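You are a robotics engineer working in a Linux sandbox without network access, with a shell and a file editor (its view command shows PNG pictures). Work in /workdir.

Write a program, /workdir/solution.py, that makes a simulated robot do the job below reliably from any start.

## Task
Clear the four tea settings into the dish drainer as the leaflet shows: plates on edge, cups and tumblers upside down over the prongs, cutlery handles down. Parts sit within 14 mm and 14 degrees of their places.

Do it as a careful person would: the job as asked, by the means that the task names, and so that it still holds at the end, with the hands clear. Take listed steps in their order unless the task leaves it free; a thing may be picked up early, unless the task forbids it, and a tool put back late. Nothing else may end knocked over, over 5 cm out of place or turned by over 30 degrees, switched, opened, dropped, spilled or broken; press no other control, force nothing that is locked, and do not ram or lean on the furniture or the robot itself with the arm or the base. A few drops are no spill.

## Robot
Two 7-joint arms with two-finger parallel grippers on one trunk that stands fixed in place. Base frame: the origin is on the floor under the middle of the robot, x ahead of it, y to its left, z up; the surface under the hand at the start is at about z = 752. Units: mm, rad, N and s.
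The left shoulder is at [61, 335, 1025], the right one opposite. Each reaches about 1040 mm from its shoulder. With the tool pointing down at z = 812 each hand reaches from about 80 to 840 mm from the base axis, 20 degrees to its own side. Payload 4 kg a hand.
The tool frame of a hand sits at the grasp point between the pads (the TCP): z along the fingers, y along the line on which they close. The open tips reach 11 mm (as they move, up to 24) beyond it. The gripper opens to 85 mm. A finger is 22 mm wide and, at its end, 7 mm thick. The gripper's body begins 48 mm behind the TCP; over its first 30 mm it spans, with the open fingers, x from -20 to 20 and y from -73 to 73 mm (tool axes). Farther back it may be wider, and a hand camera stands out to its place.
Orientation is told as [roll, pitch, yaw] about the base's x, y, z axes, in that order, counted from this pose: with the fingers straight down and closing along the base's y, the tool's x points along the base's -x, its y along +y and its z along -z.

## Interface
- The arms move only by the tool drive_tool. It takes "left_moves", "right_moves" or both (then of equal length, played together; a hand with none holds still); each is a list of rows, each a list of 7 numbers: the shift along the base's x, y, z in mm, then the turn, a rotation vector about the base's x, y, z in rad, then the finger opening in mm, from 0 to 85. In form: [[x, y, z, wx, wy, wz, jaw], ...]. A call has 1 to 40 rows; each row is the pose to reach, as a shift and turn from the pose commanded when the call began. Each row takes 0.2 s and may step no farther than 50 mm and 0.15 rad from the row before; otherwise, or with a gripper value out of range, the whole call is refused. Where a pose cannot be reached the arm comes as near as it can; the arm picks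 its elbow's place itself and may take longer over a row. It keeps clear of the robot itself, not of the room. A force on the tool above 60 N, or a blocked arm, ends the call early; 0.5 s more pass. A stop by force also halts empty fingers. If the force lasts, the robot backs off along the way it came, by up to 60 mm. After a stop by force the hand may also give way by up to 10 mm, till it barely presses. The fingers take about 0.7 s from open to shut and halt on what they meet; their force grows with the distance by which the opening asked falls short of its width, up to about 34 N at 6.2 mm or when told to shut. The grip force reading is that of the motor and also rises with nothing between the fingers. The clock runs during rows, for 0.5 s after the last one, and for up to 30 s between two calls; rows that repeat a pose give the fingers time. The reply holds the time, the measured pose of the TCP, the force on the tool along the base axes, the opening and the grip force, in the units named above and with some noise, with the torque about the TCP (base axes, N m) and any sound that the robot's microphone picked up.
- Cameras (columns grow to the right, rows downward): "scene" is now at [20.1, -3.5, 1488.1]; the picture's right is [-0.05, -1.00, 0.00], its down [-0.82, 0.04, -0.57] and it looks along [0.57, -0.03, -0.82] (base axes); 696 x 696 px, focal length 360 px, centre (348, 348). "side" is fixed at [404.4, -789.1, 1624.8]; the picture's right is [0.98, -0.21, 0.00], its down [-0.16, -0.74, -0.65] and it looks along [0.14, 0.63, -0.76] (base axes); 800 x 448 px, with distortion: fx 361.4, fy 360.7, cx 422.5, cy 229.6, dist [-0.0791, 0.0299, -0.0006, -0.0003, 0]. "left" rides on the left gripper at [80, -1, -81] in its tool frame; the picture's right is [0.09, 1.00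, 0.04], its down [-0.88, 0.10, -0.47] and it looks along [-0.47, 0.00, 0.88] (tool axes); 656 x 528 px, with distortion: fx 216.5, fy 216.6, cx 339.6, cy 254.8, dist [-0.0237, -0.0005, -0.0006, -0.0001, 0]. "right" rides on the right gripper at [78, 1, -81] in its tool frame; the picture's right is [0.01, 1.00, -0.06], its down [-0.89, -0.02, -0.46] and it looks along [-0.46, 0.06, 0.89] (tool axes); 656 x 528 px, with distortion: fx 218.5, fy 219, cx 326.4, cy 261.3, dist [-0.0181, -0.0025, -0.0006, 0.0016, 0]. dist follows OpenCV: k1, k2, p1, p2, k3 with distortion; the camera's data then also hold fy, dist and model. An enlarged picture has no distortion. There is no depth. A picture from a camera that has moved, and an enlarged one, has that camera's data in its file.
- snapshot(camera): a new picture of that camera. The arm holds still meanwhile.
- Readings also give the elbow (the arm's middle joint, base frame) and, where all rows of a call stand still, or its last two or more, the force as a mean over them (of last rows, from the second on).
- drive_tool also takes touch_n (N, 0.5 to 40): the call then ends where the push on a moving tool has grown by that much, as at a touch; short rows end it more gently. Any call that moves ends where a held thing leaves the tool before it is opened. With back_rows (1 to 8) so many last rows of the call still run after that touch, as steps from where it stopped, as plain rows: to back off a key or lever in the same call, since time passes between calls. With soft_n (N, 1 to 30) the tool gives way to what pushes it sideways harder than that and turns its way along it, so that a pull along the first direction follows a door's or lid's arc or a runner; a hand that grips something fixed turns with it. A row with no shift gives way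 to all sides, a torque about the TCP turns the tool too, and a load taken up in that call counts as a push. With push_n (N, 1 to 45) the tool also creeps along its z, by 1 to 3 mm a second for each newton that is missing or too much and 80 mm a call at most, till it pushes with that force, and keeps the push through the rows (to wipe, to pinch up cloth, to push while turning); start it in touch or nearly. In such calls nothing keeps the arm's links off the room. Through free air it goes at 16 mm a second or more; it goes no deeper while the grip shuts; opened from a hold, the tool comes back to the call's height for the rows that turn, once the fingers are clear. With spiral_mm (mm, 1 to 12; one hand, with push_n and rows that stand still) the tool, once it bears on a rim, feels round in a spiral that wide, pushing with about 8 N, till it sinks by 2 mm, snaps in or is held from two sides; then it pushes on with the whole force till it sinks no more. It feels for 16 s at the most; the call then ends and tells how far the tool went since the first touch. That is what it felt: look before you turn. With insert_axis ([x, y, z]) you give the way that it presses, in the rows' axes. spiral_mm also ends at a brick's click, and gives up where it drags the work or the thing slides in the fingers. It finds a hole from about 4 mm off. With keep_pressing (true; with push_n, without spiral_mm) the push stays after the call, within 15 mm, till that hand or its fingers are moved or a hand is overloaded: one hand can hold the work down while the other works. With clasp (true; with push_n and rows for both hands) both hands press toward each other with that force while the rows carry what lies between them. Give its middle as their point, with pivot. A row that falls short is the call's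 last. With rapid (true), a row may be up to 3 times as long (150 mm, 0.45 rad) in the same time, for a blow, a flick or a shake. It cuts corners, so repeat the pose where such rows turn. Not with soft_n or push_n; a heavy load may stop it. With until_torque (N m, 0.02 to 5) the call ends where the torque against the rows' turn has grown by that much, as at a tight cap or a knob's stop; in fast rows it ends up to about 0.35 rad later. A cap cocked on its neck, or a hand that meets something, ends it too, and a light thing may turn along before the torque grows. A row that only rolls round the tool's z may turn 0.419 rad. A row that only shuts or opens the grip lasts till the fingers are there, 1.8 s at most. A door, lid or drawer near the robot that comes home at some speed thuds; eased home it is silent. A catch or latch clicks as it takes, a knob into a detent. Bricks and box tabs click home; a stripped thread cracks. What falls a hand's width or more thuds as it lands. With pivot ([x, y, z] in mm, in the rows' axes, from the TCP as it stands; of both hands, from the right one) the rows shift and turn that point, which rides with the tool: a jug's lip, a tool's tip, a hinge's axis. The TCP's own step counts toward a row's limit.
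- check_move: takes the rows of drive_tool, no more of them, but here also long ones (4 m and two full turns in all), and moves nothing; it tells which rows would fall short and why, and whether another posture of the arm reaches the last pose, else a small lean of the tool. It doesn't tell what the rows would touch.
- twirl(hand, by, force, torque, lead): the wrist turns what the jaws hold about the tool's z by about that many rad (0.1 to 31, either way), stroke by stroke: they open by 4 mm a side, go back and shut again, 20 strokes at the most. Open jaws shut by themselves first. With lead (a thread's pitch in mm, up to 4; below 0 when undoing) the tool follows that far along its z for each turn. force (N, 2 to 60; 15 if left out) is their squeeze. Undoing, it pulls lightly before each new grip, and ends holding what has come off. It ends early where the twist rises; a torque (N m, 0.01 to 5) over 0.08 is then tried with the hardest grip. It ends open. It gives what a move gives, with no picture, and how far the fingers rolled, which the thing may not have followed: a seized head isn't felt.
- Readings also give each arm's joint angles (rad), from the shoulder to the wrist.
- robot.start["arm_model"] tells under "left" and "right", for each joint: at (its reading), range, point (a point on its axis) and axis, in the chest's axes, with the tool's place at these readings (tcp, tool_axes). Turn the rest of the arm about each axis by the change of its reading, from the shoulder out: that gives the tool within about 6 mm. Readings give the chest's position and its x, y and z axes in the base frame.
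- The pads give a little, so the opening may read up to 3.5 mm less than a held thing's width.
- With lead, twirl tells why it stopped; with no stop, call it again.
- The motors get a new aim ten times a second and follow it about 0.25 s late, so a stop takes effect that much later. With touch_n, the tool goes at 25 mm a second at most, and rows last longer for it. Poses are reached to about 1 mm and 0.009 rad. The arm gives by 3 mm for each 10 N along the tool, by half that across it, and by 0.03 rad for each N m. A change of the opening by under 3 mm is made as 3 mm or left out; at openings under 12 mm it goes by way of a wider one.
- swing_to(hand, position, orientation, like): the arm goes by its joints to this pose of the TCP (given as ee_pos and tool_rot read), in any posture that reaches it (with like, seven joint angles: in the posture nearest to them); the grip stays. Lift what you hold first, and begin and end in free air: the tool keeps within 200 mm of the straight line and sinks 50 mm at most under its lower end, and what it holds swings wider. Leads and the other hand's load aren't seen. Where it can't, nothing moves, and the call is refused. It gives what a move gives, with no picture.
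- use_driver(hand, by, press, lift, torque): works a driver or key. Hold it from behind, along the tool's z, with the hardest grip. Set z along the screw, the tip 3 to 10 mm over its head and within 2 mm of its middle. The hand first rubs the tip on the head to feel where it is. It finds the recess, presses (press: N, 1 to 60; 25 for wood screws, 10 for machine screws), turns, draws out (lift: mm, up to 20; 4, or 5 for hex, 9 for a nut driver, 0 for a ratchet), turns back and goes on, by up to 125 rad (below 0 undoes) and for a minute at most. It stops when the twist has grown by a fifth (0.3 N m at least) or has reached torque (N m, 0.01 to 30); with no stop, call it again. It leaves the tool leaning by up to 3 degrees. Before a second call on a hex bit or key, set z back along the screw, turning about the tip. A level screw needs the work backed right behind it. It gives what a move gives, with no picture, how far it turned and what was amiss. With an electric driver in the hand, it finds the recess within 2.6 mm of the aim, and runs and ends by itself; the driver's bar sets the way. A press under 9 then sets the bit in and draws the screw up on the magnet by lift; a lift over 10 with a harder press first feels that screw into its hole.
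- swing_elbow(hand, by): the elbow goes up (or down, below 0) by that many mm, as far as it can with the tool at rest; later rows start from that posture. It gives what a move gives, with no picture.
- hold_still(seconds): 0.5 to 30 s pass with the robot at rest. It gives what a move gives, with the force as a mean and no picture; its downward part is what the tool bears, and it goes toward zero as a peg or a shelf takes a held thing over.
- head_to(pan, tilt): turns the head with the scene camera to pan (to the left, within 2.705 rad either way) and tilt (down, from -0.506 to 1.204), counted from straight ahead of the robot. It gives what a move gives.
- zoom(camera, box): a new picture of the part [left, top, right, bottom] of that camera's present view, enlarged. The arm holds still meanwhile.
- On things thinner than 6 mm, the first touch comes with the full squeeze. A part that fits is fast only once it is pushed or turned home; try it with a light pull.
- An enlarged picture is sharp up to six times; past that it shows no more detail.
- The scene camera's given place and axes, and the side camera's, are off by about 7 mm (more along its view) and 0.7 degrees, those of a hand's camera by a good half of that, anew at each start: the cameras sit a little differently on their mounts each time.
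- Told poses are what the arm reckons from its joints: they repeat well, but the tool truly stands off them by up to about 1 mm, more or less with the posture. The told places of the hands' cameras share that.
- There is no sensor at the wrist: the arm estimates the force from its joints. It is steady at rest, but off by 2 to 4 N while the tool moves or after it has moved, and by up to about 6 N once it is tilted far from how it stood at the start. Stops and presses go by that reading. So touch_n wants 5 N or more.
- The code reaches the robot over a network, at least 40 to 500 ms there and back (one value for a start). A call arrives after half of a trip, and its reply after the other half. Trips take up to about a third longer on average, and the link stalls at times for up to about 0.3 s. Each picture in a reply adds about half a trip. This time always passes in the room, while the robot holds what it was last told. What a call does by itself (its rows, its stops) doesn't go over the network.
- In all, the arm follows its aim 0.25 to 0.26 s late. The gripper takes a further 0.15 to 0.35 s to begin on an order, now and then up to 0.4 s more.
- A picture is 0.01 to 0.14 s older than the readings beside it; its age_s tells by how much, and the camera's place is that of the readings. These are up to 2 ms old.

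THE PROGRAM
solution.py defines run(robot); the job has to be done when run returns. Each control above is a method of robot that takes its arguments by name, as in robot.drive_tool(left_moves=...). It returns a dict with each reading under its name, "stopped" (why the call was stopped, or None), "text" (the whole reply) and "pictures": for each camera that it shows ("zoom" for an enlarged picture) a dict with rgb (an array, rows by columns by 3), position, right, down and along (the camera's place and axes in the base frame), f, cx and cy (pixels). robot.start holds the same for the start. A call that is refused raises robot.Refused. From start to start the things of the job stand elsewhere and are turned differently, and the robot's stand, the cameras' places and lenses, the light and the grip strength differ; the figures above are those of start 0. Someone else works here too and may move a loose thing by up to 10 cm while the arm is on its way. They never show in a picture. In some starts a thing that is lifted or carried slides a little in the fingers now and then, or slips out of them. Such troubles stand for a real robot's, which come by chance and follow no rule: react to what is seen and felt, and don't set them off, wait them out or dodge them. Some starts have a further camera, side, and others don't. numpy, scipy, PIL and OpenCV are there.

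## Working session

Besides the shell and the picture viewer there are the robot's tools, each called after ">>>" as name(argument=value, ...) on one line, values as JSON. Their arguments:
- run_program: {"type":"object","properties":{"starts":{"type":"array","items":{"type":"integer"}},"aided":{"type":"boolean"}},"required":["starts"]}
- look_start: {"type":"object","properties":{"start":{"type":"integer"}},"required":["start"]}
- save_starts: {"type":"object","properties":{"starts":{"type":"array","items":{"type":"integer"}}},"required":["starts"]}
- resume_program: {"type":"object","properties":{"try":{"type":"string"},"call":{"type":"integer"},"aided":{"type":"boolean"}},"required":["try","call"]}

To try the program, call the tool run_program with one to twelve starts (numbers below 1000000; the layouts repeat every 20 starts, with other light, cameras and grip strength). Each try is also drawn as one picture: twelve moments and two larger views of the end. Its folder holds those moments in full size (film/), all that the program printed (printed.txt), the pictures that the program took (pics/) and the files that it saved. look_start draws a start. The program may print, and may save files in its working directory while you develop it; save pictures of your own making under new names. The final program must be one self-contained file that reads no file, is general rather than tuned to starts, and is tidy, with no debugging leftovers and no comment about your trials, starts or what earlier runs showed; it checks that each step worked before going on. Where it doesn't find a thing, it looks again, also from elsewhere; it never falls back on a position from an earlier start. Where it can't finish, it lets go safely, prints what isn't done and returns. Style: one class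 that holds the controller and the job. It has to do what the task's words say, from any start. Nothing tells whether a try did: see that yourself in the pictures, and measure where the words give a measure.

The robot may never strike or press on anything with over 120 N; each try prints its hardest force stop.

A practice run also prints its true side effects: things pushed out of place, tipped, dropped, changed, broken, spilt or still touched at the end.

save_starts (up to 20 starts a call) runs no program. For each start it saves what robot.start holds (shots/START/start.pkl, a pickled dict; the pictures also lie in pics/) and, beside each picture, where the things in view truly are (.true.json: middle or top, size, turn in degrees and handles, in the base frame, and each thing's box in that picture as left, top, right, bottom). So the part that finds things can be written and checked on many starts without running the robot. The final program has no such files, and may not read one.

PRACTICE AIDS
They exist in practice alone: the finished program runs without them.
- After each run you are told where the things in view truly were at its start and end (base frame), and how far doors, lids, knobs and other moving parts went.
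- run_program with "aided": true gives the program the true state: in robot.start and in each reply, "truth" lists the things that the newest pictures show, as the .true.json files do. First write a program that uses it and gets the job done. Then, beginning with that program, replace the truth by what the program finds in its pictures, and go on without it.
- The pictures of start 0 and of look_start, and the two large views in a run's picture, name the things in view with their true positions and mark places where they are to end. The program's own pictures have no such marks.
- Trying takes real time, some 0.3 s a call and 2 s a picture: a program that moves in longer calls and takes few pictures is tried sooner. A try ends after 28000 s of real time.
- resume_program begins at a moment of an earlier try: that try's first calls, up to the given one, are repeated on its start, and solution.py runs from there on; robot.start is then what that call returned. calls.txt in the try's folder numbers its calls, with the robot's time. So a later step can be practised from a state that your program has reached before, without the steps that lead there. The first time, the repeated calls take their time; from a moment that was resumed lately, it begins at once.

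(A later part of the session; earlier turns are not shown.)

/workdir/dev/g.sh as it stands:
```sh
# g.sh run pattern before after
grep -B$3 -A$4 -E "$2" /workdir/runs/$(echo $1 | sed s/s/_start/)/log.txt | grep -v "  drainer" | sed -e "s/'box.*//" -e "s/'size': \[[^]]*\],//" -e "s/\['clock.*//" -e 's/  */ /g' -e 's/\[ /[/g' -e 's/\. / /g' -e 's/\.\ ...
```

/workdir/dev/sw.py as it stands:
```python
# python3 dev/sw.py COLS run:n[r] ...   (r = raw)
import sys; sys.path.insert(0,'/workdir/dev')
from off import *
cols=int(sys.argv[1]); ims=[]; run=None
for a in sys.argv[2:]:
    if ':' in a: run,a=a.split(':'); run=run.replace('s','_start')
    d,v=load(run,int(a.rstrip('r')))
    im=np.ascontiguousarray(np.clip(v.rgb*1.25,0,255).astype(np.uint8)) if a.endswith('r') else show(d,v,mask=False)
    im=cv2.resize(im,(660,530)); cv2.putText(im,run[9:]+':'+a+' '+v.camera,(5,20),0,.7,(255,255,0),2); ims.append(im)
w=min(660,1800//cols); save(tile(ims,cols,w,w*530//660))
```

```bash
cd /workdir; python3 -W ignore dev/sw.py 3 020s43:45r 46r 47r 019s22:52r 53r; sh dev/g.sh 020s48 "a fork slipped" 7 22 150
```

```text
 605 ===== fork 0
 614 v90 refit plate 0.95 [707 -210 752] y0 t0 d [-1.5 1.1 0 0 0 0 ]
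 614 v90 refit fork 0.76 [704 -190 764] y9 t2 d [-3.2 -1 0 0 0 1.4]
 614 pick right handle cost 0.1 z [0 0 -1] jaw 19 [-0.1 1.2 -1.2 0.8 1.1 1.6 2.7]
 619 v91 refit fork 0.70 [707 -189 764] y9 t2 d [3.2 0.8 0 0 0 -0.1]
 623 gripped 6.0 want 6.0 [0.5, -2.0, 0.0]
 626 short: right stopped in row 3 (right hand): the held thing left the tool; the commanded pose is now the measured one [-0.1 -0.4 -0.4 0 0 0 ] [-0.
 630 TROUBLE a fork slipped out of the right hand
 630 ===== fork 1
 648 SEARCH fork 7 94 [707.2 -189 742.6]
 648 v94 refit plate 0.84 [708 -210 752] y0 t0 d [0.9 0.1 0 0 0 0 ]
 648 v94 found fork 0.59 [647 -105 771] y-173 t39
 648 ===== fork 1
 668 v96 refit fork 0.68 [648 -107 771] y-176 t39 d [1.3 -1.6 0 0 0 -2.5]
 684 v98 refit fork 0.74 [647 -105 771] y-176 t39 d [-1.1 1.3 0 0 0 0.1]
 684 pick left shallow cost 5.5 z [0.1 -0.6 -0.8] jaw 19 [0 1.1 -0.9 1.2 0.3 0.7 -0.6]
 689 v100 refit fork 0.64 [647 -103 771] y-174 t39 d [-0.4 2.6 0 0 0 1.9]
 697 gripped 0.0 want 6.0 [1.4, 0.6, 2.0]
 700 TROUBLE the grip missed a fork
 700 ===== fork 2
 711 v102 refit fork 0.74 [647 -103 771] y-171 t39 d [0.1 0 0 0 0 3 ]
 711 pick right shallow cost 7.6 z [0.1 -0.6 -0.8] jaw 19 [0.6 1.3 -0.5 0.4 1 1.8 -0.6]
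 716 v104 refit fork 0.70 [646 -97 771] y-165 t39 d [-0.6 6.2 0 0 0 5.9]
 724 gripped 0.0 want 6.0 [-1.3, -3.1, 0.4]
 728 TROUBLE the grip missed a fork
 728 ===== fork 3
 731 v106 refit fork 0.68 [655 -94 771] y-165 t39 d [9.3 2.3 0 0 0 -0.4]
 731 pick right handle cost 3.9 z [0.2 -0.6 -0.8] jaw 14 [0.6 1.3 -0.5 0.5 1.1 1.7 -0.6]
 737 v108 refit fork 0.71 [652 -94 771] y-164 t39 d [-3.5 0.7 0 0 0 0.9]
 742 gripped 0.0 want 6.0 [-1.3, -1.7, 0.8]
```

View /workdir/dev/m.png

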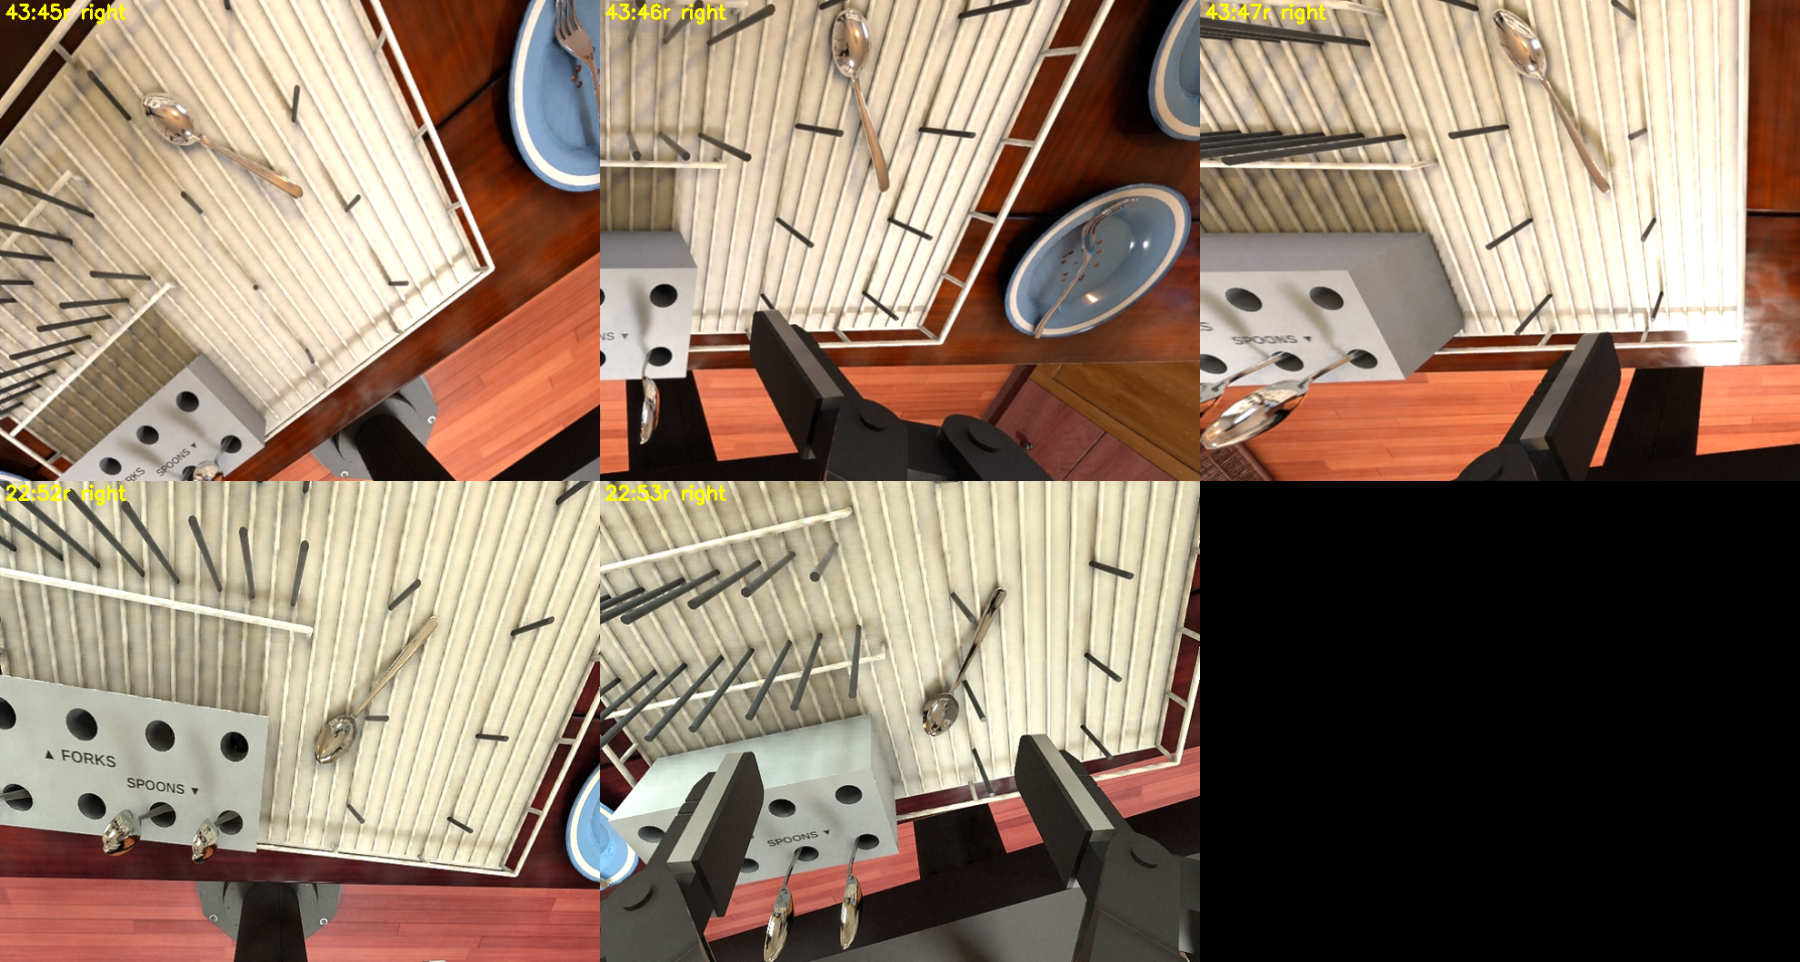

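```bash
cd /workdir; python3 -W ignore dev/sw.py 3 020s48:92r 93r 94r 95; sh dev/g.sh 020s48 "TROUBLE a (fork does|spoon does|fork can|plate slip|tumbler slip)" 4 4 150 | cut -c1-150 | head -90
```

```text
 998 v160 FIT fork 0.55 [528 139 818] y50 t102 | err [-3.7 -1.8 1.4] y58 t101 [-5.6 4.4 -0.4] d [1.6 0.9 -0.7 1.7 -2.6 0.1] 0 0.36 0.73 0.35 0.71
 998 SEAT fork 3 [-4.7 1.7 -1.3] [-13.1 -12.7 3.1]
1005 v162 FIT fork 0.49 [529 139 818] y50 t102 | err [-3.2 -1.5 1.2] y58 t101 [-5.1 4.7 -0.6] d [0.5 0.3 -0.2 0.3 -0.6 0.1] 0 0.38 0.73 0.36 0.71 0.38
1005 SEAT fork 3 [-5 2.2 -1.5] [-12.5 -12.5 3.2]
1005 TROUBLE a fork does not sit in its place
1012 v164 FIT spoon 0.45 [478 264 811] y41 t95 | err [2.3 -0.3 -0.1] y43 t97 [3.6 4.5 -1.1] d [8.4 0.1 0 -0.3 5.9 -1.6] 0 0.57 0.29
1012 SEAT spoon 0 [-0.6 7.6 -0.7] [-6.4 -5.1 -3.1]
1018 v166 FIT spoon 0.41 [481 218 810] y29 t85 | err [12.2 42.2 -0.6] y135 t98 [-24.4 0.7 2.2] d [8.9 -1.6 -0.3 2.6 20.2 37.9] 1 0.47 0.44
1018 SEAT spoon 1 [1.1 7.6 -1.2] [-20.7 -1.8 40.9]
1025 v168 FIT spoon 0.45 [481 219 810] y25 t83 | err [12 43.2 -0.8] y135 t98 [-25 2 2.2] d [-0.2 1 -0.2 1.1 0.5 -0.8] 0 0.45 0.47 0.32 0.47
1025 SEAT spoon 1 [0.1 7.5 -1.4] [-20.8 -0.4 40.3]
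1033 v170 FIT spoon 0.43 [481 220 810] y24 t83 | err [5.1 -44.3 -0.9] y43 t97 [-7.9 2 1.7] d [0 0.5 -0.1 0.5 -0.4 -0.8] 0 0.45 0.48 0.30 0.48 0.27 0.4
1033 SEAT spoon 1 [-0.4 7.5 -1.5] [-20.2 0 39.6]
1033 TROUBLE a spoon does not sit in its place
1040 v172 FIT spoon 0.46 [470 176 810] y141 t95 | err [0.9 0 -0.8] y135 t98 [-0.4 5.1 -0.8] d [-5.5 -0.5 -1.7 -1.6 -6.2 -3.5] 0 0.54 0.33
1040 SEAT spoon 2 [-1.3 -6.5 -1.4] [6.5 -5.5 -5.2]
1046 v174 FIT spoon 0.43 [473 132 810] y151 t96 | err [1.3 -0.1 0.4] y145 t98 [0.2 4.6 -0.6] d [-6.5 -0.6 -1.6 -1.4 -11.2 -7.8] 1 0.52 0.43
1046 SEAT spoon 3 [-1 -6 -1.3] [10.5 -6.2 -4.3]
--
1090 v185 refit fork 0.66 [529 139 818] y50 t102 | err [-2.9 -1.8 1.2] y58 t101 [-5.1 4.7 -0.6] d [0.2 -0.3 0 0 0 0 ]
1090 pick left head cost 0.2 z [-0.2 -0.2 -1 ] jaw 44 [-0.3 0.9 -1 1.2 0.4 1.4 0.8]
1095 v187 refit fork 0.59 [530 140 818] y55 t102 | err [-1.9 -1.2 1.2] y58 t101 [-3.9 3.8 -0.6] d [1.1 0.7 0 0 0 4.8]
1101 gripped 16.9 want 17.2 [0.3, 0.9, 3.0]
1104 TROUBLE a fork can't be passed to the other hand
1104 ===== fork 1
1104 TROUBLE a fork can't be passed to the other hand
1104 ===== fork 2
1104 TROUBLE a fork can't be passed to the other hand
1104 put down left fork
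1118 short: left stopped in row 3 (left hand): the force on the tool changed by as much as was asked; the commanded pose now lies on the row's line, a
1124 ===== fork 3
1141 SEARCH fork 4 190 [565.1 478.5 742.6]
--
1382 v223 refit tumbler 0.68 [764 -347 781] y0 t0 d [-0.3 0.7 0 0 0 0 ]
1382 v223 refit plate 0.88 [708 -209 752] y0 t0 d [0 0.1 0 0 0 0 ]
1387 gripped 11.2 want 4.0 [-2.1, 0.1, 7.2]
1389 short: right stopped in row 6 (right hand): the held thing left the tool; the commanded pose is now the measured one [13.4 -7.5 33.5 0 0 0 ] [0.3
1394 TROUBLE a plate slipped out of the right hand
1394 ===== plate 1
1408 SEARCH plate 8 226 [717 -214.4 742.6]
1408 v226 refit fork 0.44 [648 -94 771] y-166 t39 d [1.7 -0.9 0 0 0 -2.6]
1408 v226 refit tumbler 0.69 [764 -348 781] y0 t0 d [0.2 -0.9 0 0 0 0 ]
--
1795 pick left mouth cost 0.2 z [0 0 -1] jaw 67 [-0.6 0.5 -0.2 1.7 0.1 1 1.9]
1799 v283 refit tumbler 0.94 [463 524 781] y0 t0 | err [1.1 1.9 0 ] y-100 t0 d [-0.1 0.6 0 0 0 0 ]
1805 gripped 46.8 want 47.1 [0.6, 0.5, 0.2]
1808 short: left stopped in row 3 (left hand): the held thing left the tool; the commanded pose is now the measured one [-0.6 -0.4 -0.2 0 0 0 ] [-0.4 
1811 TROUBLE a tumbler slipped out of the left hand
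1811 ===== tumbler 1
1825 SEARCH tumbler 19 286 [463.5 524.5 742.6]
1825 v286 refit tumbler 0.65 [609 546 781] y0 t0 | err [1.6 2.1 0 ] y81 t0 d [2.4 -0.2 0 0 0 0 ]
1825 v286 found tumbler 0.76 [552 472 767] y-117 t88 | err [1.2 1.4 1.7] y-121 t88 
--
1835 pick left mouth cost 3.8 z [-0.1 0.2 -1 ] jaw 67 [0.1 0.8 0.4 1.3 0 1.2 0.7]
1839 v288 refit tumbler 0.90 [552 471 767] y-118 t88 | err [1 0.4 1.7] y-121 t88 d [-0.3 -0.2 0 0 0 0 ]
1845 gripped 47.3 want 47.1 [-0.4, -0.2, 1.7]
1848 short: left stopped in row 3 (left hand): the held thing left the tool; the commanded pose is now the measured one [0.8 -0.6 -0.6 0 0 0 ] [0.1 0.
1851 TROUBLE a tumbler slipped out of the left hand
1851 ===== tumbler 2
1865 SEARCH tumbler 19 291 [551.6 471.9 742.6]
1865 v291 found tumbler 0.68 [580 510 765] y62 t88 | err [1 0.7 -0.4] y82 t88 
1865 ===== tumbler 2
```

View /workdir/dev/m.png

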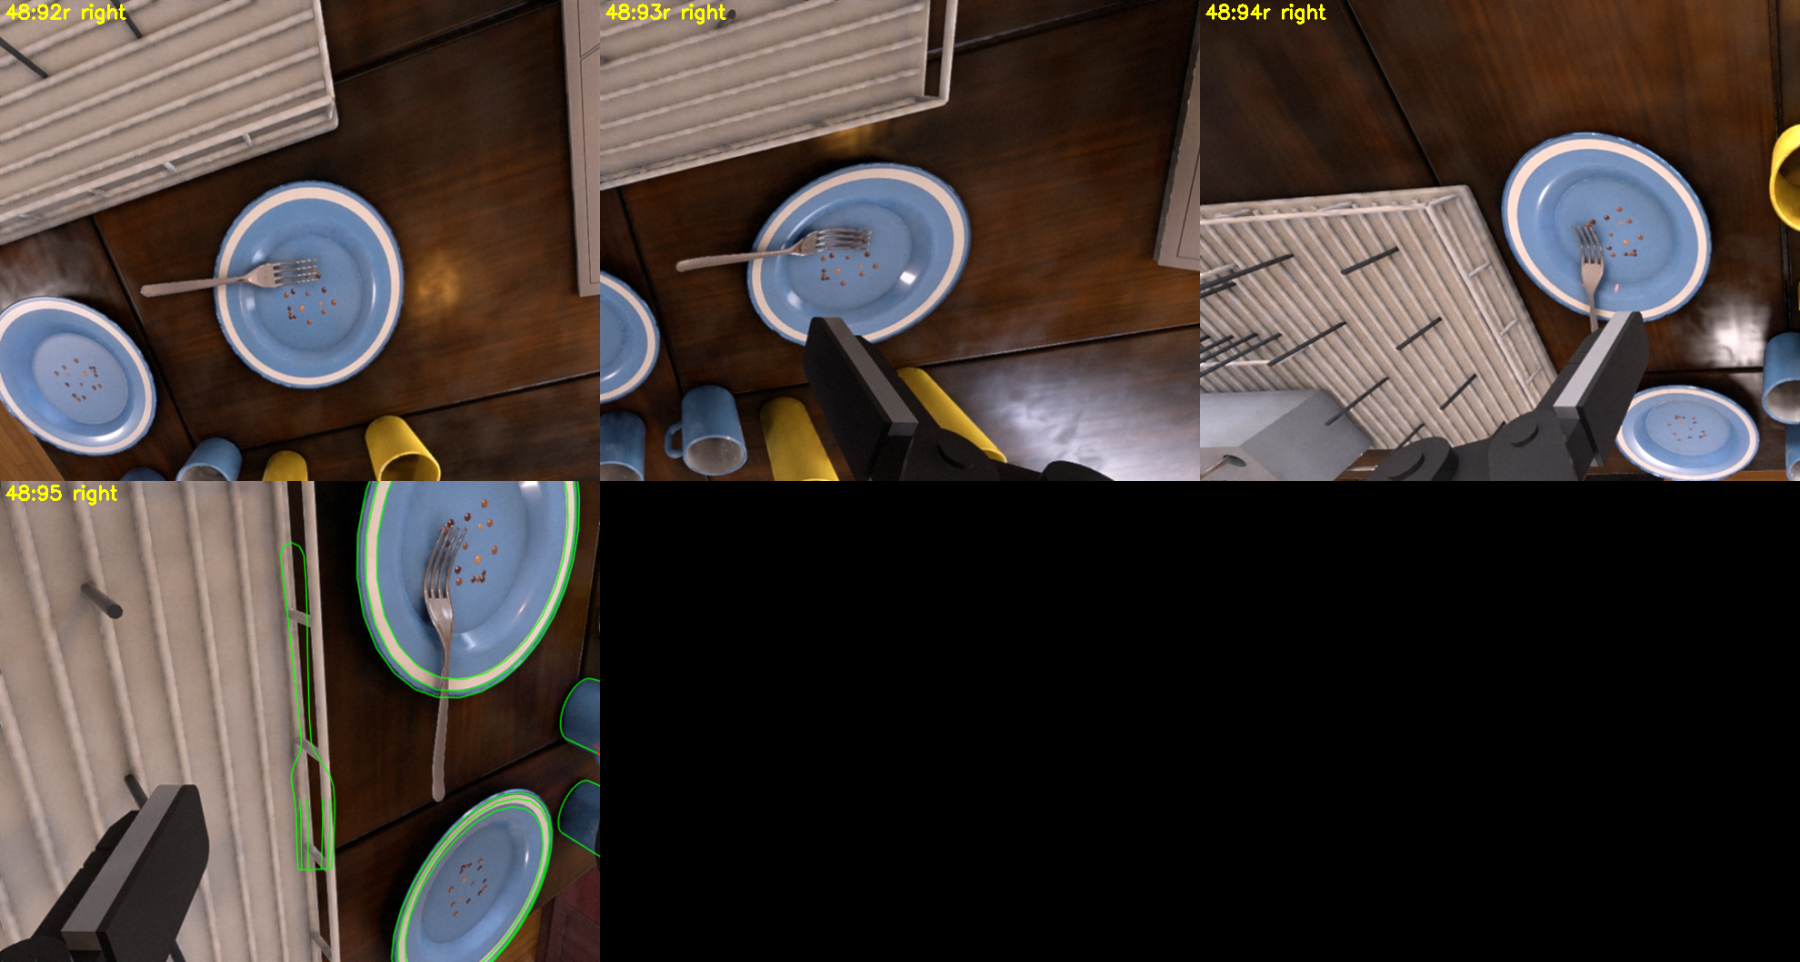

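```bash
cd /workdir; sh dev/g.sh 020s61 "572 TROUBLE" 14 28 170; echo; sh dev/g.sh 020s62 "475 TROUBLE" 14 22 170
```

```text
 512 meet cost 3.6 [291 25 192] [-1.1 1.2 -1.3 1.6 0.4 1.1 1.5] [0.2 0.9 -1 1.3 0.4 0.6 0.6]
 522 v94 FIT fork 0.58 [495 -333 895] y89 t43 d [0.2 0.7 0.7 -2 0.9 0 ] 0 0.66 0.20 0.62
 529 taken 16.4 want 16.9 [-0.2, -0.7, 2.1] [0.8, -1.3, -2.1]
 532 place left 1 cost 1.9 z [0 0 -1] [0.3 0.4 -0.2 1.5 0.1 1.3 -2 ]
 547 v96 FIT fork 0.42 [462 145 893] y-24 t90 d [0 0.6 4.1 0.6 0.9 0.1] 0 0.45 0.37
 553 short: left stopped in row 14 (left hand): the force on the tool changed by as much as was asked; the commanded pose now lies on the row's line, as far along as the 
 553 seated at 4.8 [3.0, -0.9, 0.6]
 560 v99 FIT fork 0.56 [459 147 821] y60 t103 | err [2.1 41.2 1.6] y83 t95 [-8.2 -1.7 1 ] d [-3.9 -1.8 -4.5 -9.4 10.3 17.3] 1 0.24 0.76
 560 SEAT fork 1 [-3.7 -3.9 0.2] [-8.8 -14.1 17.6]
 566 v101 FIT fork 0.61 [458 146 820] y58 t105 | err [1.5 40.4 0.5] y83 t95 [-9.8 -3.2 1.7] d [-0.7 -0.8 -1.1 -2.7 -0.2 -6.7] 0 0.19 0.77 0.21 0.77
 566 SEAT fork 1 [-2.8 -4.4 -0.8] [-9.5 -16.2 10.6]
 572 v103 FIT fork 0.59 [458 146 819] y59 t103 | err [0.6 39.8 0.2] y83 t95 [-8.2 -0.9 0.8] d [-0.9 -0.6 -0.3 1.9 -2.6 -3.3] 0 0.03 0.74 0.18 0.74 0.17 0.74
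 572 SEAT fork 1 [-2 -5.2 -1.1] [-7.4 -14 7.2]
 572 TROUBLE a fork does not sit in its place
 572 ===== fork 1
 578 v105 refit fork 0.66 [458 146 819] y58 t103 | err [0.8 40.1 0.2] y83 t95 [-8.2 -0.9 0.8] d [0.2 0.3 0 0 0 -0.1]
 578 pick left head cost 0.5 z [-0.1 -0.2 -1 ] jaw 44 [-0.3 0.6 -0.8 1.6 0.1 1.2 1.1]
 582 v107 refit fork 0.55 [458 145 819] y61 t103 | err [0.7 38.8 0.2] y83 t95 [-7.6 -1.2 0.8] d [-0.1 -1.3 0 0 0 2.4]
 586 gripped 16.8 want 16.9 [0.2, -1.4, -1.1]
 590 place left 1 cost 0.4 z [0 0 -1] [-0.1 0.5 -0.9 1.5 0.4 1.4 0.9]
 594 v109 FIT fork 0.62 [464 146 892] y-92 t85 d [1.4 3 2.6 5 -0.4 0.1] 0 0.67 0.46
 598 short: left stopped in row 4 (left hand): the force on the tool changed by as much as was asked; the commanded pose now lies on the row's line, as far along as the t
 598 seated at 57.6 [-0.2, -3.0, 0.1]
 600 TROUBLE a fork did not go down into its place
 600 ===== fork 2
 600 place left 1 cost 1.2 z [0 -0.1 -1 ] [-0.2 0.5 -0.9 1.5 0.3 1.3 1 ]
 603 v112 FIT fork 0.60 [462 168 896] y-90 t65 d [-0.1 24.9 6.3 25.5 -0.1 0.2] 1 0.71 0.55
 605 TROUBLE a fork has turned in the fingers
 605 ===== fork 3
 605 place left 1 cost 1.7 z [0 -0.5 -0.9] [-0.6 0.5 -1 1.7 -0.1 1 1.5]
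 609 v114 FIT fork 0.58 [462 114 893] y91 t121 d [0 -29.6 3.3 -31.1 -0.4 0 ] 1 0.66 0.59
 612 TROUBLE a fork has turned in the fingers
 612 put down left fork
 628 short: left stopped in row 4 (left hand): the force on the tool changed by as much as was asked; the commanded pose now lies on the row's line, as far along as the t
 633 ===== fork 4
 654 SEARCH fork 7 117 [496.8 416.6 744.2]
 654 v117 refit tumbler 0.76 [534 516 782] y0 t0 | err [0.4 1.3 1.3] y-91 t0 d [0.1 -2.1 0 0 0 0 ]
 654 v117 refit tumbler 0.74 [380 468 782] y0 t0 | err [0 0 1.3] y119 t0 d [-1.4 -0.7 0 0 0 0 ]
 654 v117 found fork 0.59 [453 289 768] y91 t49
 654 ===== fork 4
 671 TROUBLE the right arm finds no free way

 406 meet cost 3.6 [-290 37 193] [-0.4 0.9 -0.1 1.2 -0.7 1.3 -1 ] [0.3 1 -0.5 0.9 -0.3 1 -1.9]
 428 v64 FIT fork 0.61 [630 267 897] y-89 t45 | err [0.6 -2.2 1.7] y-89 t45 [-0.4 4.8 4.3] d [0.1 -1.9 0.9 -0.1 0.1 0.2] 0 0.55 0.52 0.71
 437 taken 16.8 want 17.4 [1.4, -2.4, 2.1] [-0.7, 1.9, -1.0]
 440 place right 3 cost 0.6 z [0 0 -1] [0.6 0.6 -0.2 1.1 0.1 1.4 -2.4]
 446 v66 FIT fork 0.66 [493 -2 899] y-96 t81 | err [0 -2.6 6.8] y-65 t89 [3.7 17 -0.1] d [0.1 -1.9 4.1 8.5 -1.1 0.1] 1 0.74 0.66
 454 short: right stopped in row 14 (right hand): the force on the tool changed by as much as was asked; the commanded pose now lies on the row's line, as far along as th
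 454 seated at 4.8 [-0.9, -1.4, 2.0]
 462 v69 FIT fork 0.65 [494 4 824] y79 t105 | err [-0.4 -2.8 2.3] y81 t101 [0 1.9 -0.6] d [-1 -2 -4.9 -11.8 4.2 9.6] 1 0.54 0.78
 462 SEAT fork 3 [-3.8 0.2 0 ] [-1.8 -15.7 9.7]
 468 v71 FIT fork 0.64 [494 6 824] y79 t103 | err [-0.3 -1.1 2.2] y81 t101 [0.4 4.3 -1.2] d [0 1.7 -0.1 2.3 -1 -2.2] 0 0.55 0.80 0.46 0.80
 468 SEAT fork 3 [-5.5 -0.1 -0.1] [-1.2 -13.2 7.5]
 475 v73 FIT fork 0.57 [493 7 824] y78 t103 | err [-0.6 -0.1 1.8] y81 t101 [0.3 4.9 -1.3] d [-0.3 1 -0.5 0.6 -0.1 -1 ] 0 0.53 0.81 0.47 0.82 0.43 0.00
 475 SEAT fork 3 [-6.4 -0.5 -0.6] [-1.3 -12.6 6.4]
 475 TROUBLE a fork does not sit in its place
 475 ===== fork 1
 487 v75 refit fork 0.67 [494 6 824] y80 t103 | err [-0.3 -0.6 1.8] y81 t101 [0.7 4.9 -1.3] d [0.3 -0.4 0 0 0 1.7]
 487 pick left head cost 0.4 z [0 -0.2 -1 ] jaw 44 [0.8 0.6 0.5 1.4 -0.5 1.2 -1.7]
 492 v77 refit fork 0.42 [493 7 824] y76 t103 | err [-0.8 0 1.8] y81 t101 [-0.2 5 -1.3] d [-0.5 0.6 0 0 0 -4.2]
 498 gripped 16.8 want 17.4 [2.1, 0.9, 0.3]
 501 place left 0 cost 0.5 z [0 0 -1] [0.7 0.5 0.5 1.3 -0.2 1.4 -1.6]
 506 v79 FIT fork 0.57 [515 133 895] y-126 t88 | err [-0.2 -0.4 2.6] y-121 t88 [1.1 7.6 -0.3] d [0.4 -0.6 0.4 1.5 -1 0.2] 0 0.54 0.60
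 513 seated at 1.1 [-0.4, 0.9, 6.3]
 522 v82 FIT fork 0.79 [516 139 825] y88 t93 | err [0 -0.5 0.9] y82 t93 [2.9 8.5 -1.2] d [0.1 0 -0.6 0 0.1 3.4] 0 0.46 0.96
 522 SEAT fork 0 [-6.3 0.9 0.6] [0.3 -3.3 3.6]
 522 ===== fork 0
 530 v83 refit plate 0.88 [684 267 755] y0 t0 | err [0.8 0.1 0.3] y-104 t0 d [0.3 0.4 0 0 0 0 ]
 530 v83 refit fork 0.74 [687 288 768] y-17 t2 | err [-1.2 1 0.6] y-17 t9 [0.1 1.2 8.1] d [-1.4 1 0 0 0 0.1]
 530 pick left handle cost 0.8 z [0 0 -1] jaw 19 [0 0.9 -0.1 1 0.1 1.3 0.2]
 536 v84 refit plate 0.78 [684 267 755] y0 t0 | err [0.9 0.1 0.3] y-104 t0 d [0 0 0 0 0 -0]
 536 v84 refit fork 0.77 [690 287 768] y-17 t2 | err [1.7 0 0.6] y-17 t9 [0 1 8.1] d [2.8 -1 0 0 0 0.2]
 540 gripped 5.6 want 6.0 [1.8, 0.5, 1.1]
 543 meet cost 2.4 [-290 37 193] [-0.7 1.1 -0.9 1.2 0 1.2 1.7] [0.2 1.1 -0.9 0.9 0.1 0.9 -2.2]
 557 v87 FIT fork 0.67 [630 268 895] y-90 t44 | err [0.1 -1.8 0.9] y-90 t44 [-0.3 5.5 5 ] d [0.2 -0.7 -0.7 1.3 -0.3 0.7] 0 0.61 0.62 0.75
 566 taken 16.8 want 17.4 [0.3, -3.5, 3.0] [1.7, 1.2, -1.4]
 570 place right 3 cost 0.6 z [0 0 -1] [0.6 0.6 -0.2 1.1 0.1 1.5 -2.4]
```

```bash
cd /workdir; cat dev/sf.py; cat dev/t10.py; python3 -W ignore dev/sw.py 4 020s62:65 66 020s61:95 96 108 109 111 112 113 114 98 99
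```

```text
from off import *
import re
# show the views of a FIT line with the pose before (red) and after (green), as refitted by the present code
def replay(run,n,quiet=False):
    L=[l for l in open(f'/workdir/runs/{run}/log.txt')]; i=next(i for i,l in enumerate(L) if f' v{n} FIT' in l); l=L[i]
    cnt=len(l.split(']')[-1].split())-1; V=[load(run,k) for k in range(n-cnt+1,n+1)]; d=V[-1][0]; V=[v for _,v in V]; it=iter(V)
    d.look=d.look_from_above=lambda *a:next(it); d.drive=lambda *a,**k:True; d.nview=n; d.out=[]
    d.log=lambda *a:d.out.append(re.sub(' +',' ',' '.join(str(x) for x in a))); np.set_printoptions(precision=1)
    c=np.array([float(x) for x in re.search(r'\[(.*?)\]',l)[1].split()]); t=min([t for t in d.things if t.pose is not None and t.kind==l.split()[3]],key=lambda t:length(d.middle(t)-c)); old=t.pose
    try:
        if t.place is not None: d.check_seat(V[0].camera,t)
        else: d.check_grip(V[0].camera,*[v.camera for v in V[:-1]])
    except RuntimeError as e: d.out.append(str(e))
    if not quiet: print(*d.out,sep='\n')
    return d,V,t,old
if __name__=='__main__':
    ims=[]
    for a in sys.argv[2:]:
        if 'start' in a: run=a; continue
        d,V,t,old=replay(run,int(a))
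        for v in V:
            im=draw(d,v,t.kind,old,show(d,v,[t]),(255,60,0)); cv2.putText(im,run[-2:]+':'+a,(5,25),0,.9,(255,255,0),2); ims.append(im)
    c=int(sys.argv[1]); w=min(656,1800//c); save(tile(ims,c,w,int(w*.85)))
from sf import *
from multiprocessing import Pool
def one(a):
    run,n=a; d,V,t,old=replay(run,n,True); o=[x for x in d.out if 'FIT' in x][0]
    cen=lambda P:carry(P,d.scale*(middle_of(t.kind)+[10.2*(t.kind=='cup'),0,1.1*(t.kind=='plate')]))
    T=d.true_pose(t.kind,cen(old))
    if not T or length(cen(old)-T['centre'])>30: return None
    ang=lambda P:abs(np.arccos(P[2,2])/DEG-T.get('tilt',0))
    sc=d.fit(V[-1:],t.kind,t.pose,d.freedom(t.kind,t.pose,(3,3,0),(0,0,0),V[-1].pose),2)
    return (t.kind,'seat' if 'SEAT' in ' '.join(d.out) else 'meet' if len(V)==3 else 'over'),np.r_[cen(t.pose)-T['centre'],ang(t.pose),length(cen(old)-T['centre']),ang(old),float(o.split()[3]),((cen(sc)-T['centre'])@V[-1].pose[:3,:3])[:2]],(run,n),o
if __name__=='__main__':
    J=[(p.split('/')[-2],int(re.search(r'v(\d+)',l)[1])) for a in sys.argv[1:] for p in sorted(glob.glob(f'/workdir/runs/{a}/log.txt')) for l in open(p) if ' FIT ' in l]
    R=[r for r in Pool(2).map(one,J,20) if r]; pickle.dump(R,open('/tmp/fits.pkl','wb')); np.set_printoptions(precision=1)
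    for k in sorted({r[0] for r in R}):
        A=np.array([r[1] for r in R if r[0]==k]); print(*k,len(A),'mean',A[:,:4].mean(0),'sd',A[:,:3].std(0),'max %.1f %.0f'%(length(A[:,:3],axis=1).max(),A[:,3].max()),'prior %.1f max %.0f %.0f'%(A[:,4].mean(),A[:,4].max(),A[:,5].max()),'score>%.2f'%A[:,6].min(),'scene',A[:,7:].mean(0),A[:,7:].std(0))
    for r in R:
        if length(r[1][:3])>5 or r[1][3]>7 or (r[1][4]>6 and r[0][1]!='seat'): print(r[2][0][-2:],r[0][1],r[3][:140])
```

View /workdir/dev/m.png

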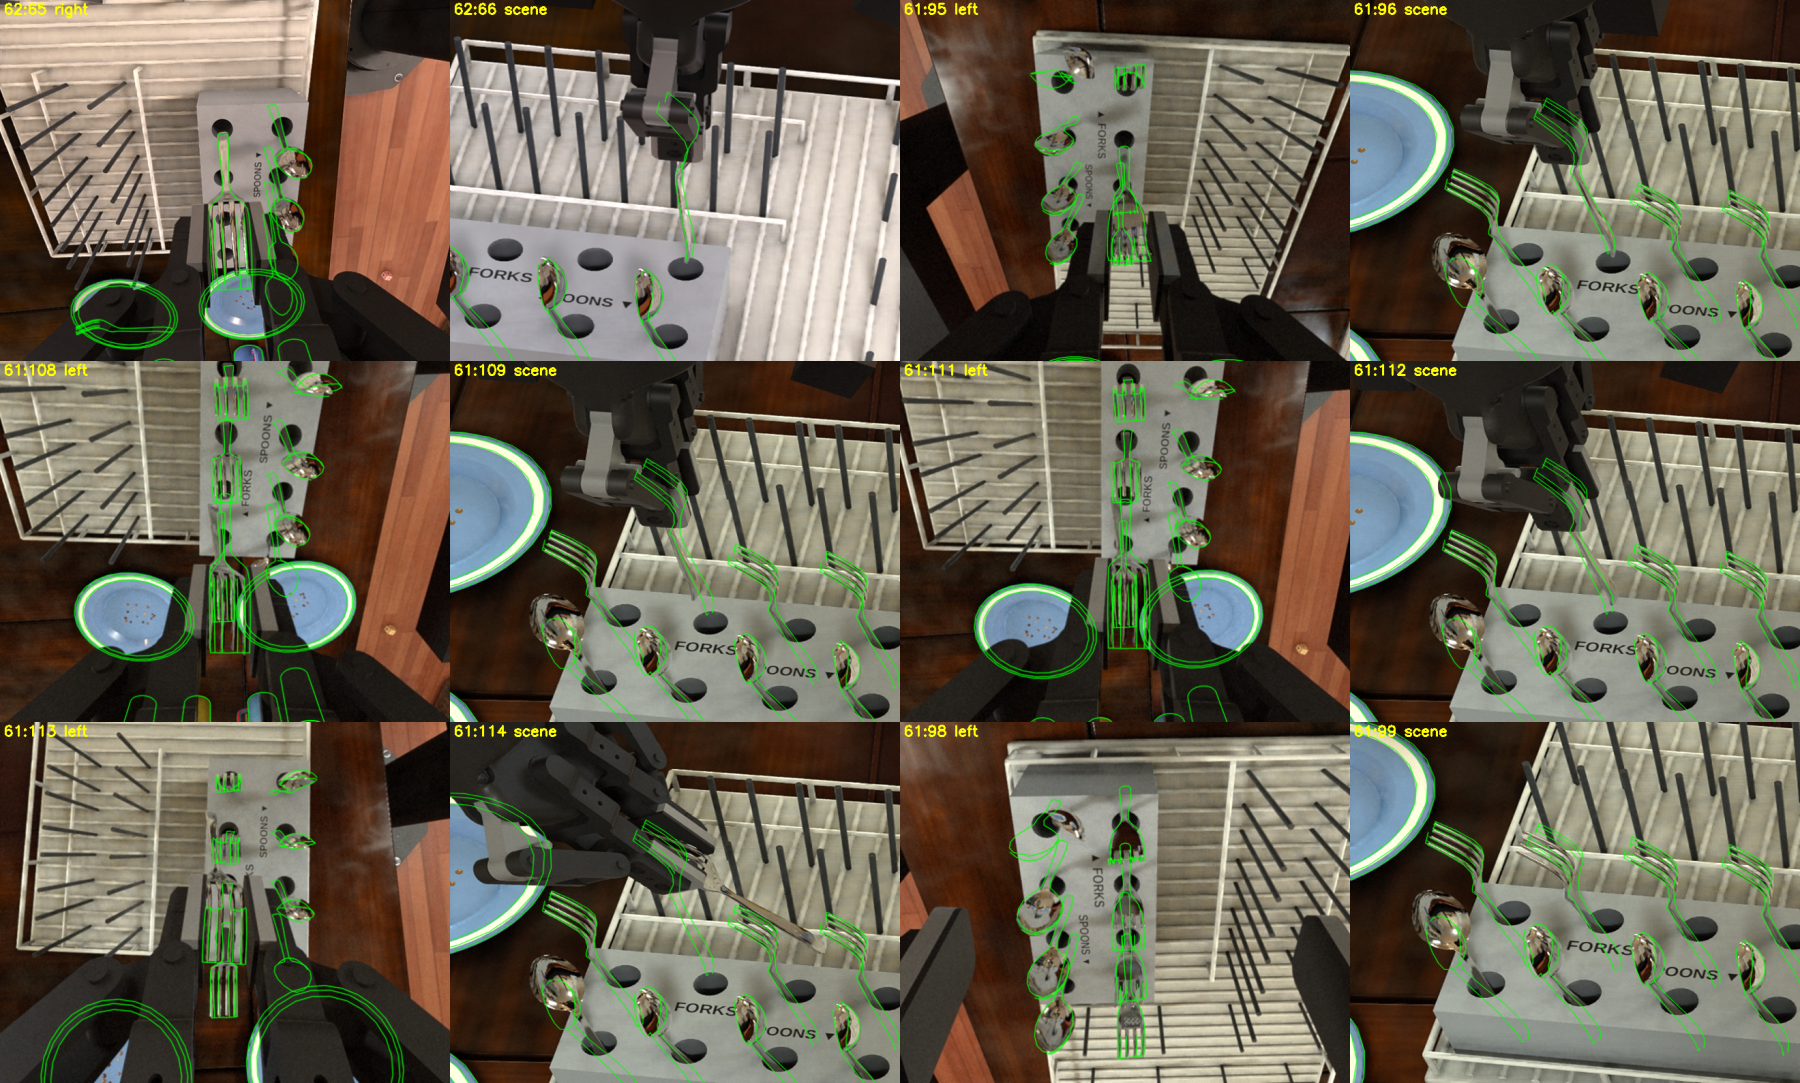

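```bash
cd /workdir
sh dev/g.sh 020s61 "SEAT|place " 0 0 120 | head -18; python3 -W ignore dev/sw.py 4 020s61:86 89 94 96; sh dev/g.sh 020s46 "924 TROUBLE a cup has" 9 32 150
```

```text
 119 place right 3 cost 0.7 z [0 0 -1] [0.8 0.6 -0.2 1.2 0.1 1.4 -2.6]
--
 137 SEAT spoon 3 [-2.9 1.2 2.2] [1 -1.7 7.3]
--
 175 place right 2 cost 0.6 z [0 0 -1] [0.8 0.6 -0.1 1.1 0.1 1.4 -2.6]
--
 193 SEAT spoon 2 [-1 0.8 1.4] [0.2 -4 3.5]
--
 230 place left 0 cost 1.6 z [0 0 -1] [-0.4 0.4 -1.1 1.7 0.4 1.3 0.9]
--
 251 SEAT spoon 0 [0.8 0 -0.6] [-2.4 -6.6 2.8]
--
 291 place left 1 cost 1.5 z [0 0 -1] [0.2 0.3 -0.3 1.7 0.1 1.2 1.1]
--
 317 SEAT spoon 1 [-4.6 0.5 0.8] [0.2 -1.8 -2.1]
--
 360 place right 3 cost 0.5 z [0 0 -1] [0.5 0.7 -0.7 1.1 0.4 1.5 0.4]
--
 870 v172 refit cup 0.89 [496 -572 769] y70 t0 | err [0.1 2.2 0.9] y71 t0 d [-0.9 0.9 0 0 0 0 ]
 870 pick right mouth cost 0.0 z [0 0 -1] jaw 69 [-0.9 0.7 -0.7 1.5 0.5 1.1 -2.1]
 873 v173 refit cup 0.92 [497 -573 769] y70 t0 | err [0.6 1.4 0.9] y71 t0 d [0.4 -0.8 0 0 0 0 ]
 878 gripped 49.6 want 49.4 [1.8, -0.2, 1.4]
 880 meet cost 6.3 [298 -60 190] [-1.3 1.3 -0.8 1.5 -0.4 1.5 -2.5] [0.7 1 -0.1 1.7 -2.4 1.1 0.8]
 904 v176 FIT cup 0.75 [459 -413 936] y-5 t85 | err [1 -0.6 0.9] y-5 t86 d [-0.3 -0.2 0.3 -1 0.3 0.1] 0 0.00 0.00 0.00
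 911 taken 48.7 want 48.2 [-5.4, -1.6, -1.0] [6.7, -4.8, 1.6]
 913 place left 2 cost 1.8 z [0.2 -0.2 -1 ] [1.1 0.9 0.4 1.1 -0.3 1 0 ]
 921 v178 FIT cup 0.45 [478 -234 829] y-92 t165 | err [-2.5 2.5 3.8] y-91 t179 d [-2.2 2.3 6.5 10.6 11.1 0.1] 1 0.00 0.00
 924 TROUBLE a cup has turned in the fingers
 924 ===== cup 1
 924 TROUBLE a cup can't be passed to the other hand
 924 ===== cup 2
 924 TROUBLE a cup can't be passed to the other hand
 924 put down left cup
 933 short: left stopped in row 5 (left hand): the force on the tool changed by as much as was asked; the commanded pose now lies on the row's line, a
 937 ===== cup 3
 954 SEARCH cup 13 181 [514.6 -434.3 742.9]
 954 v181 found cup 0.65 [524 -467 769] y-126 t176
 954 ===== cup 0
 968 v182 refit cup 0.99 [570 -563 769] y93 t0 d [0.9 -0.5 0 0 0 0 ]
 968 pick right mouth cost 0.1 z [0 0 -1] jaw 69 [-0.9 1 -1 1.3 0.8 1.3 -1.6]
 971 v183 refit cup 0.97 [569 -563 769] y93 t0 d [-0.3 0.5 0 0 0 0 ]
 976 gripped 48.7 want 49.4 [1.9, -0.7, -0.1]
 979 meet cost 6.2 [298 -60 190] [-1.3 1.3 -0.8 1.4 -0.4 1.5 -2.5] [0.5 1.1 -0.5 1.7 -2.3 0.9 0.8]
 994 v186 FIT cup 0.76 [460 -412 933] y-6 t83 d [0.4 0.3 -0.2 -1.7 -0.3 -0.6] 0 0.00 0.00 0.00
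1000 taken 48.7 want 48.2 [-1.6, 0.5, 1.6] [5.4, -4.4, 0.5]
1003 place left 2 cost 1.9 z [0.2 -0.2 -1 ] [1.1 0.9 0.4 1.1 -0.3 1 0.1]
1012 v188 FIT cup 0.48 [477 -233 828] y-89 t164 d [-3 3.3 6.9 11.3 11 2.6] 1 0.00 0.00
1014 TROUBLE a cup has turned in the fingers
1014 ===== cup 1
1014 TROUBLE a cup can't be passed to the other hand
1014 ===== cup 2
1014 TROUBLE a cup can't be passed to the other hand
1014 put down left cup
1020 short: left None [-31.2 -59.3 -9 0 -0.1 -0.1] [1.1 0.9 0.1 1 -0.1 0.7 0 ] 
1021 short: left None [-31.2 -59.3 -9.1 0 -0.1 -0.1] [1.1 0.9 0.1 1 -0.1 0.7 0 ] 
1022 short: left None [-31.2 -59.3 -9.1 0 -0.1 -0.1] [1.1 0.9 0.1 1 -0.1 0.7 0 ] 
1022 short: left None [-31.2 -59.3 -9.1 0 -0.1 -0.1] [1.1 0.9 0.1 1 -0.1 0.7 0 ] 
1022 TROUBLE the left arm finds no free way
1022 ===== cup 3
1022 TROUBLE a cup can't be passed to the other hand
```

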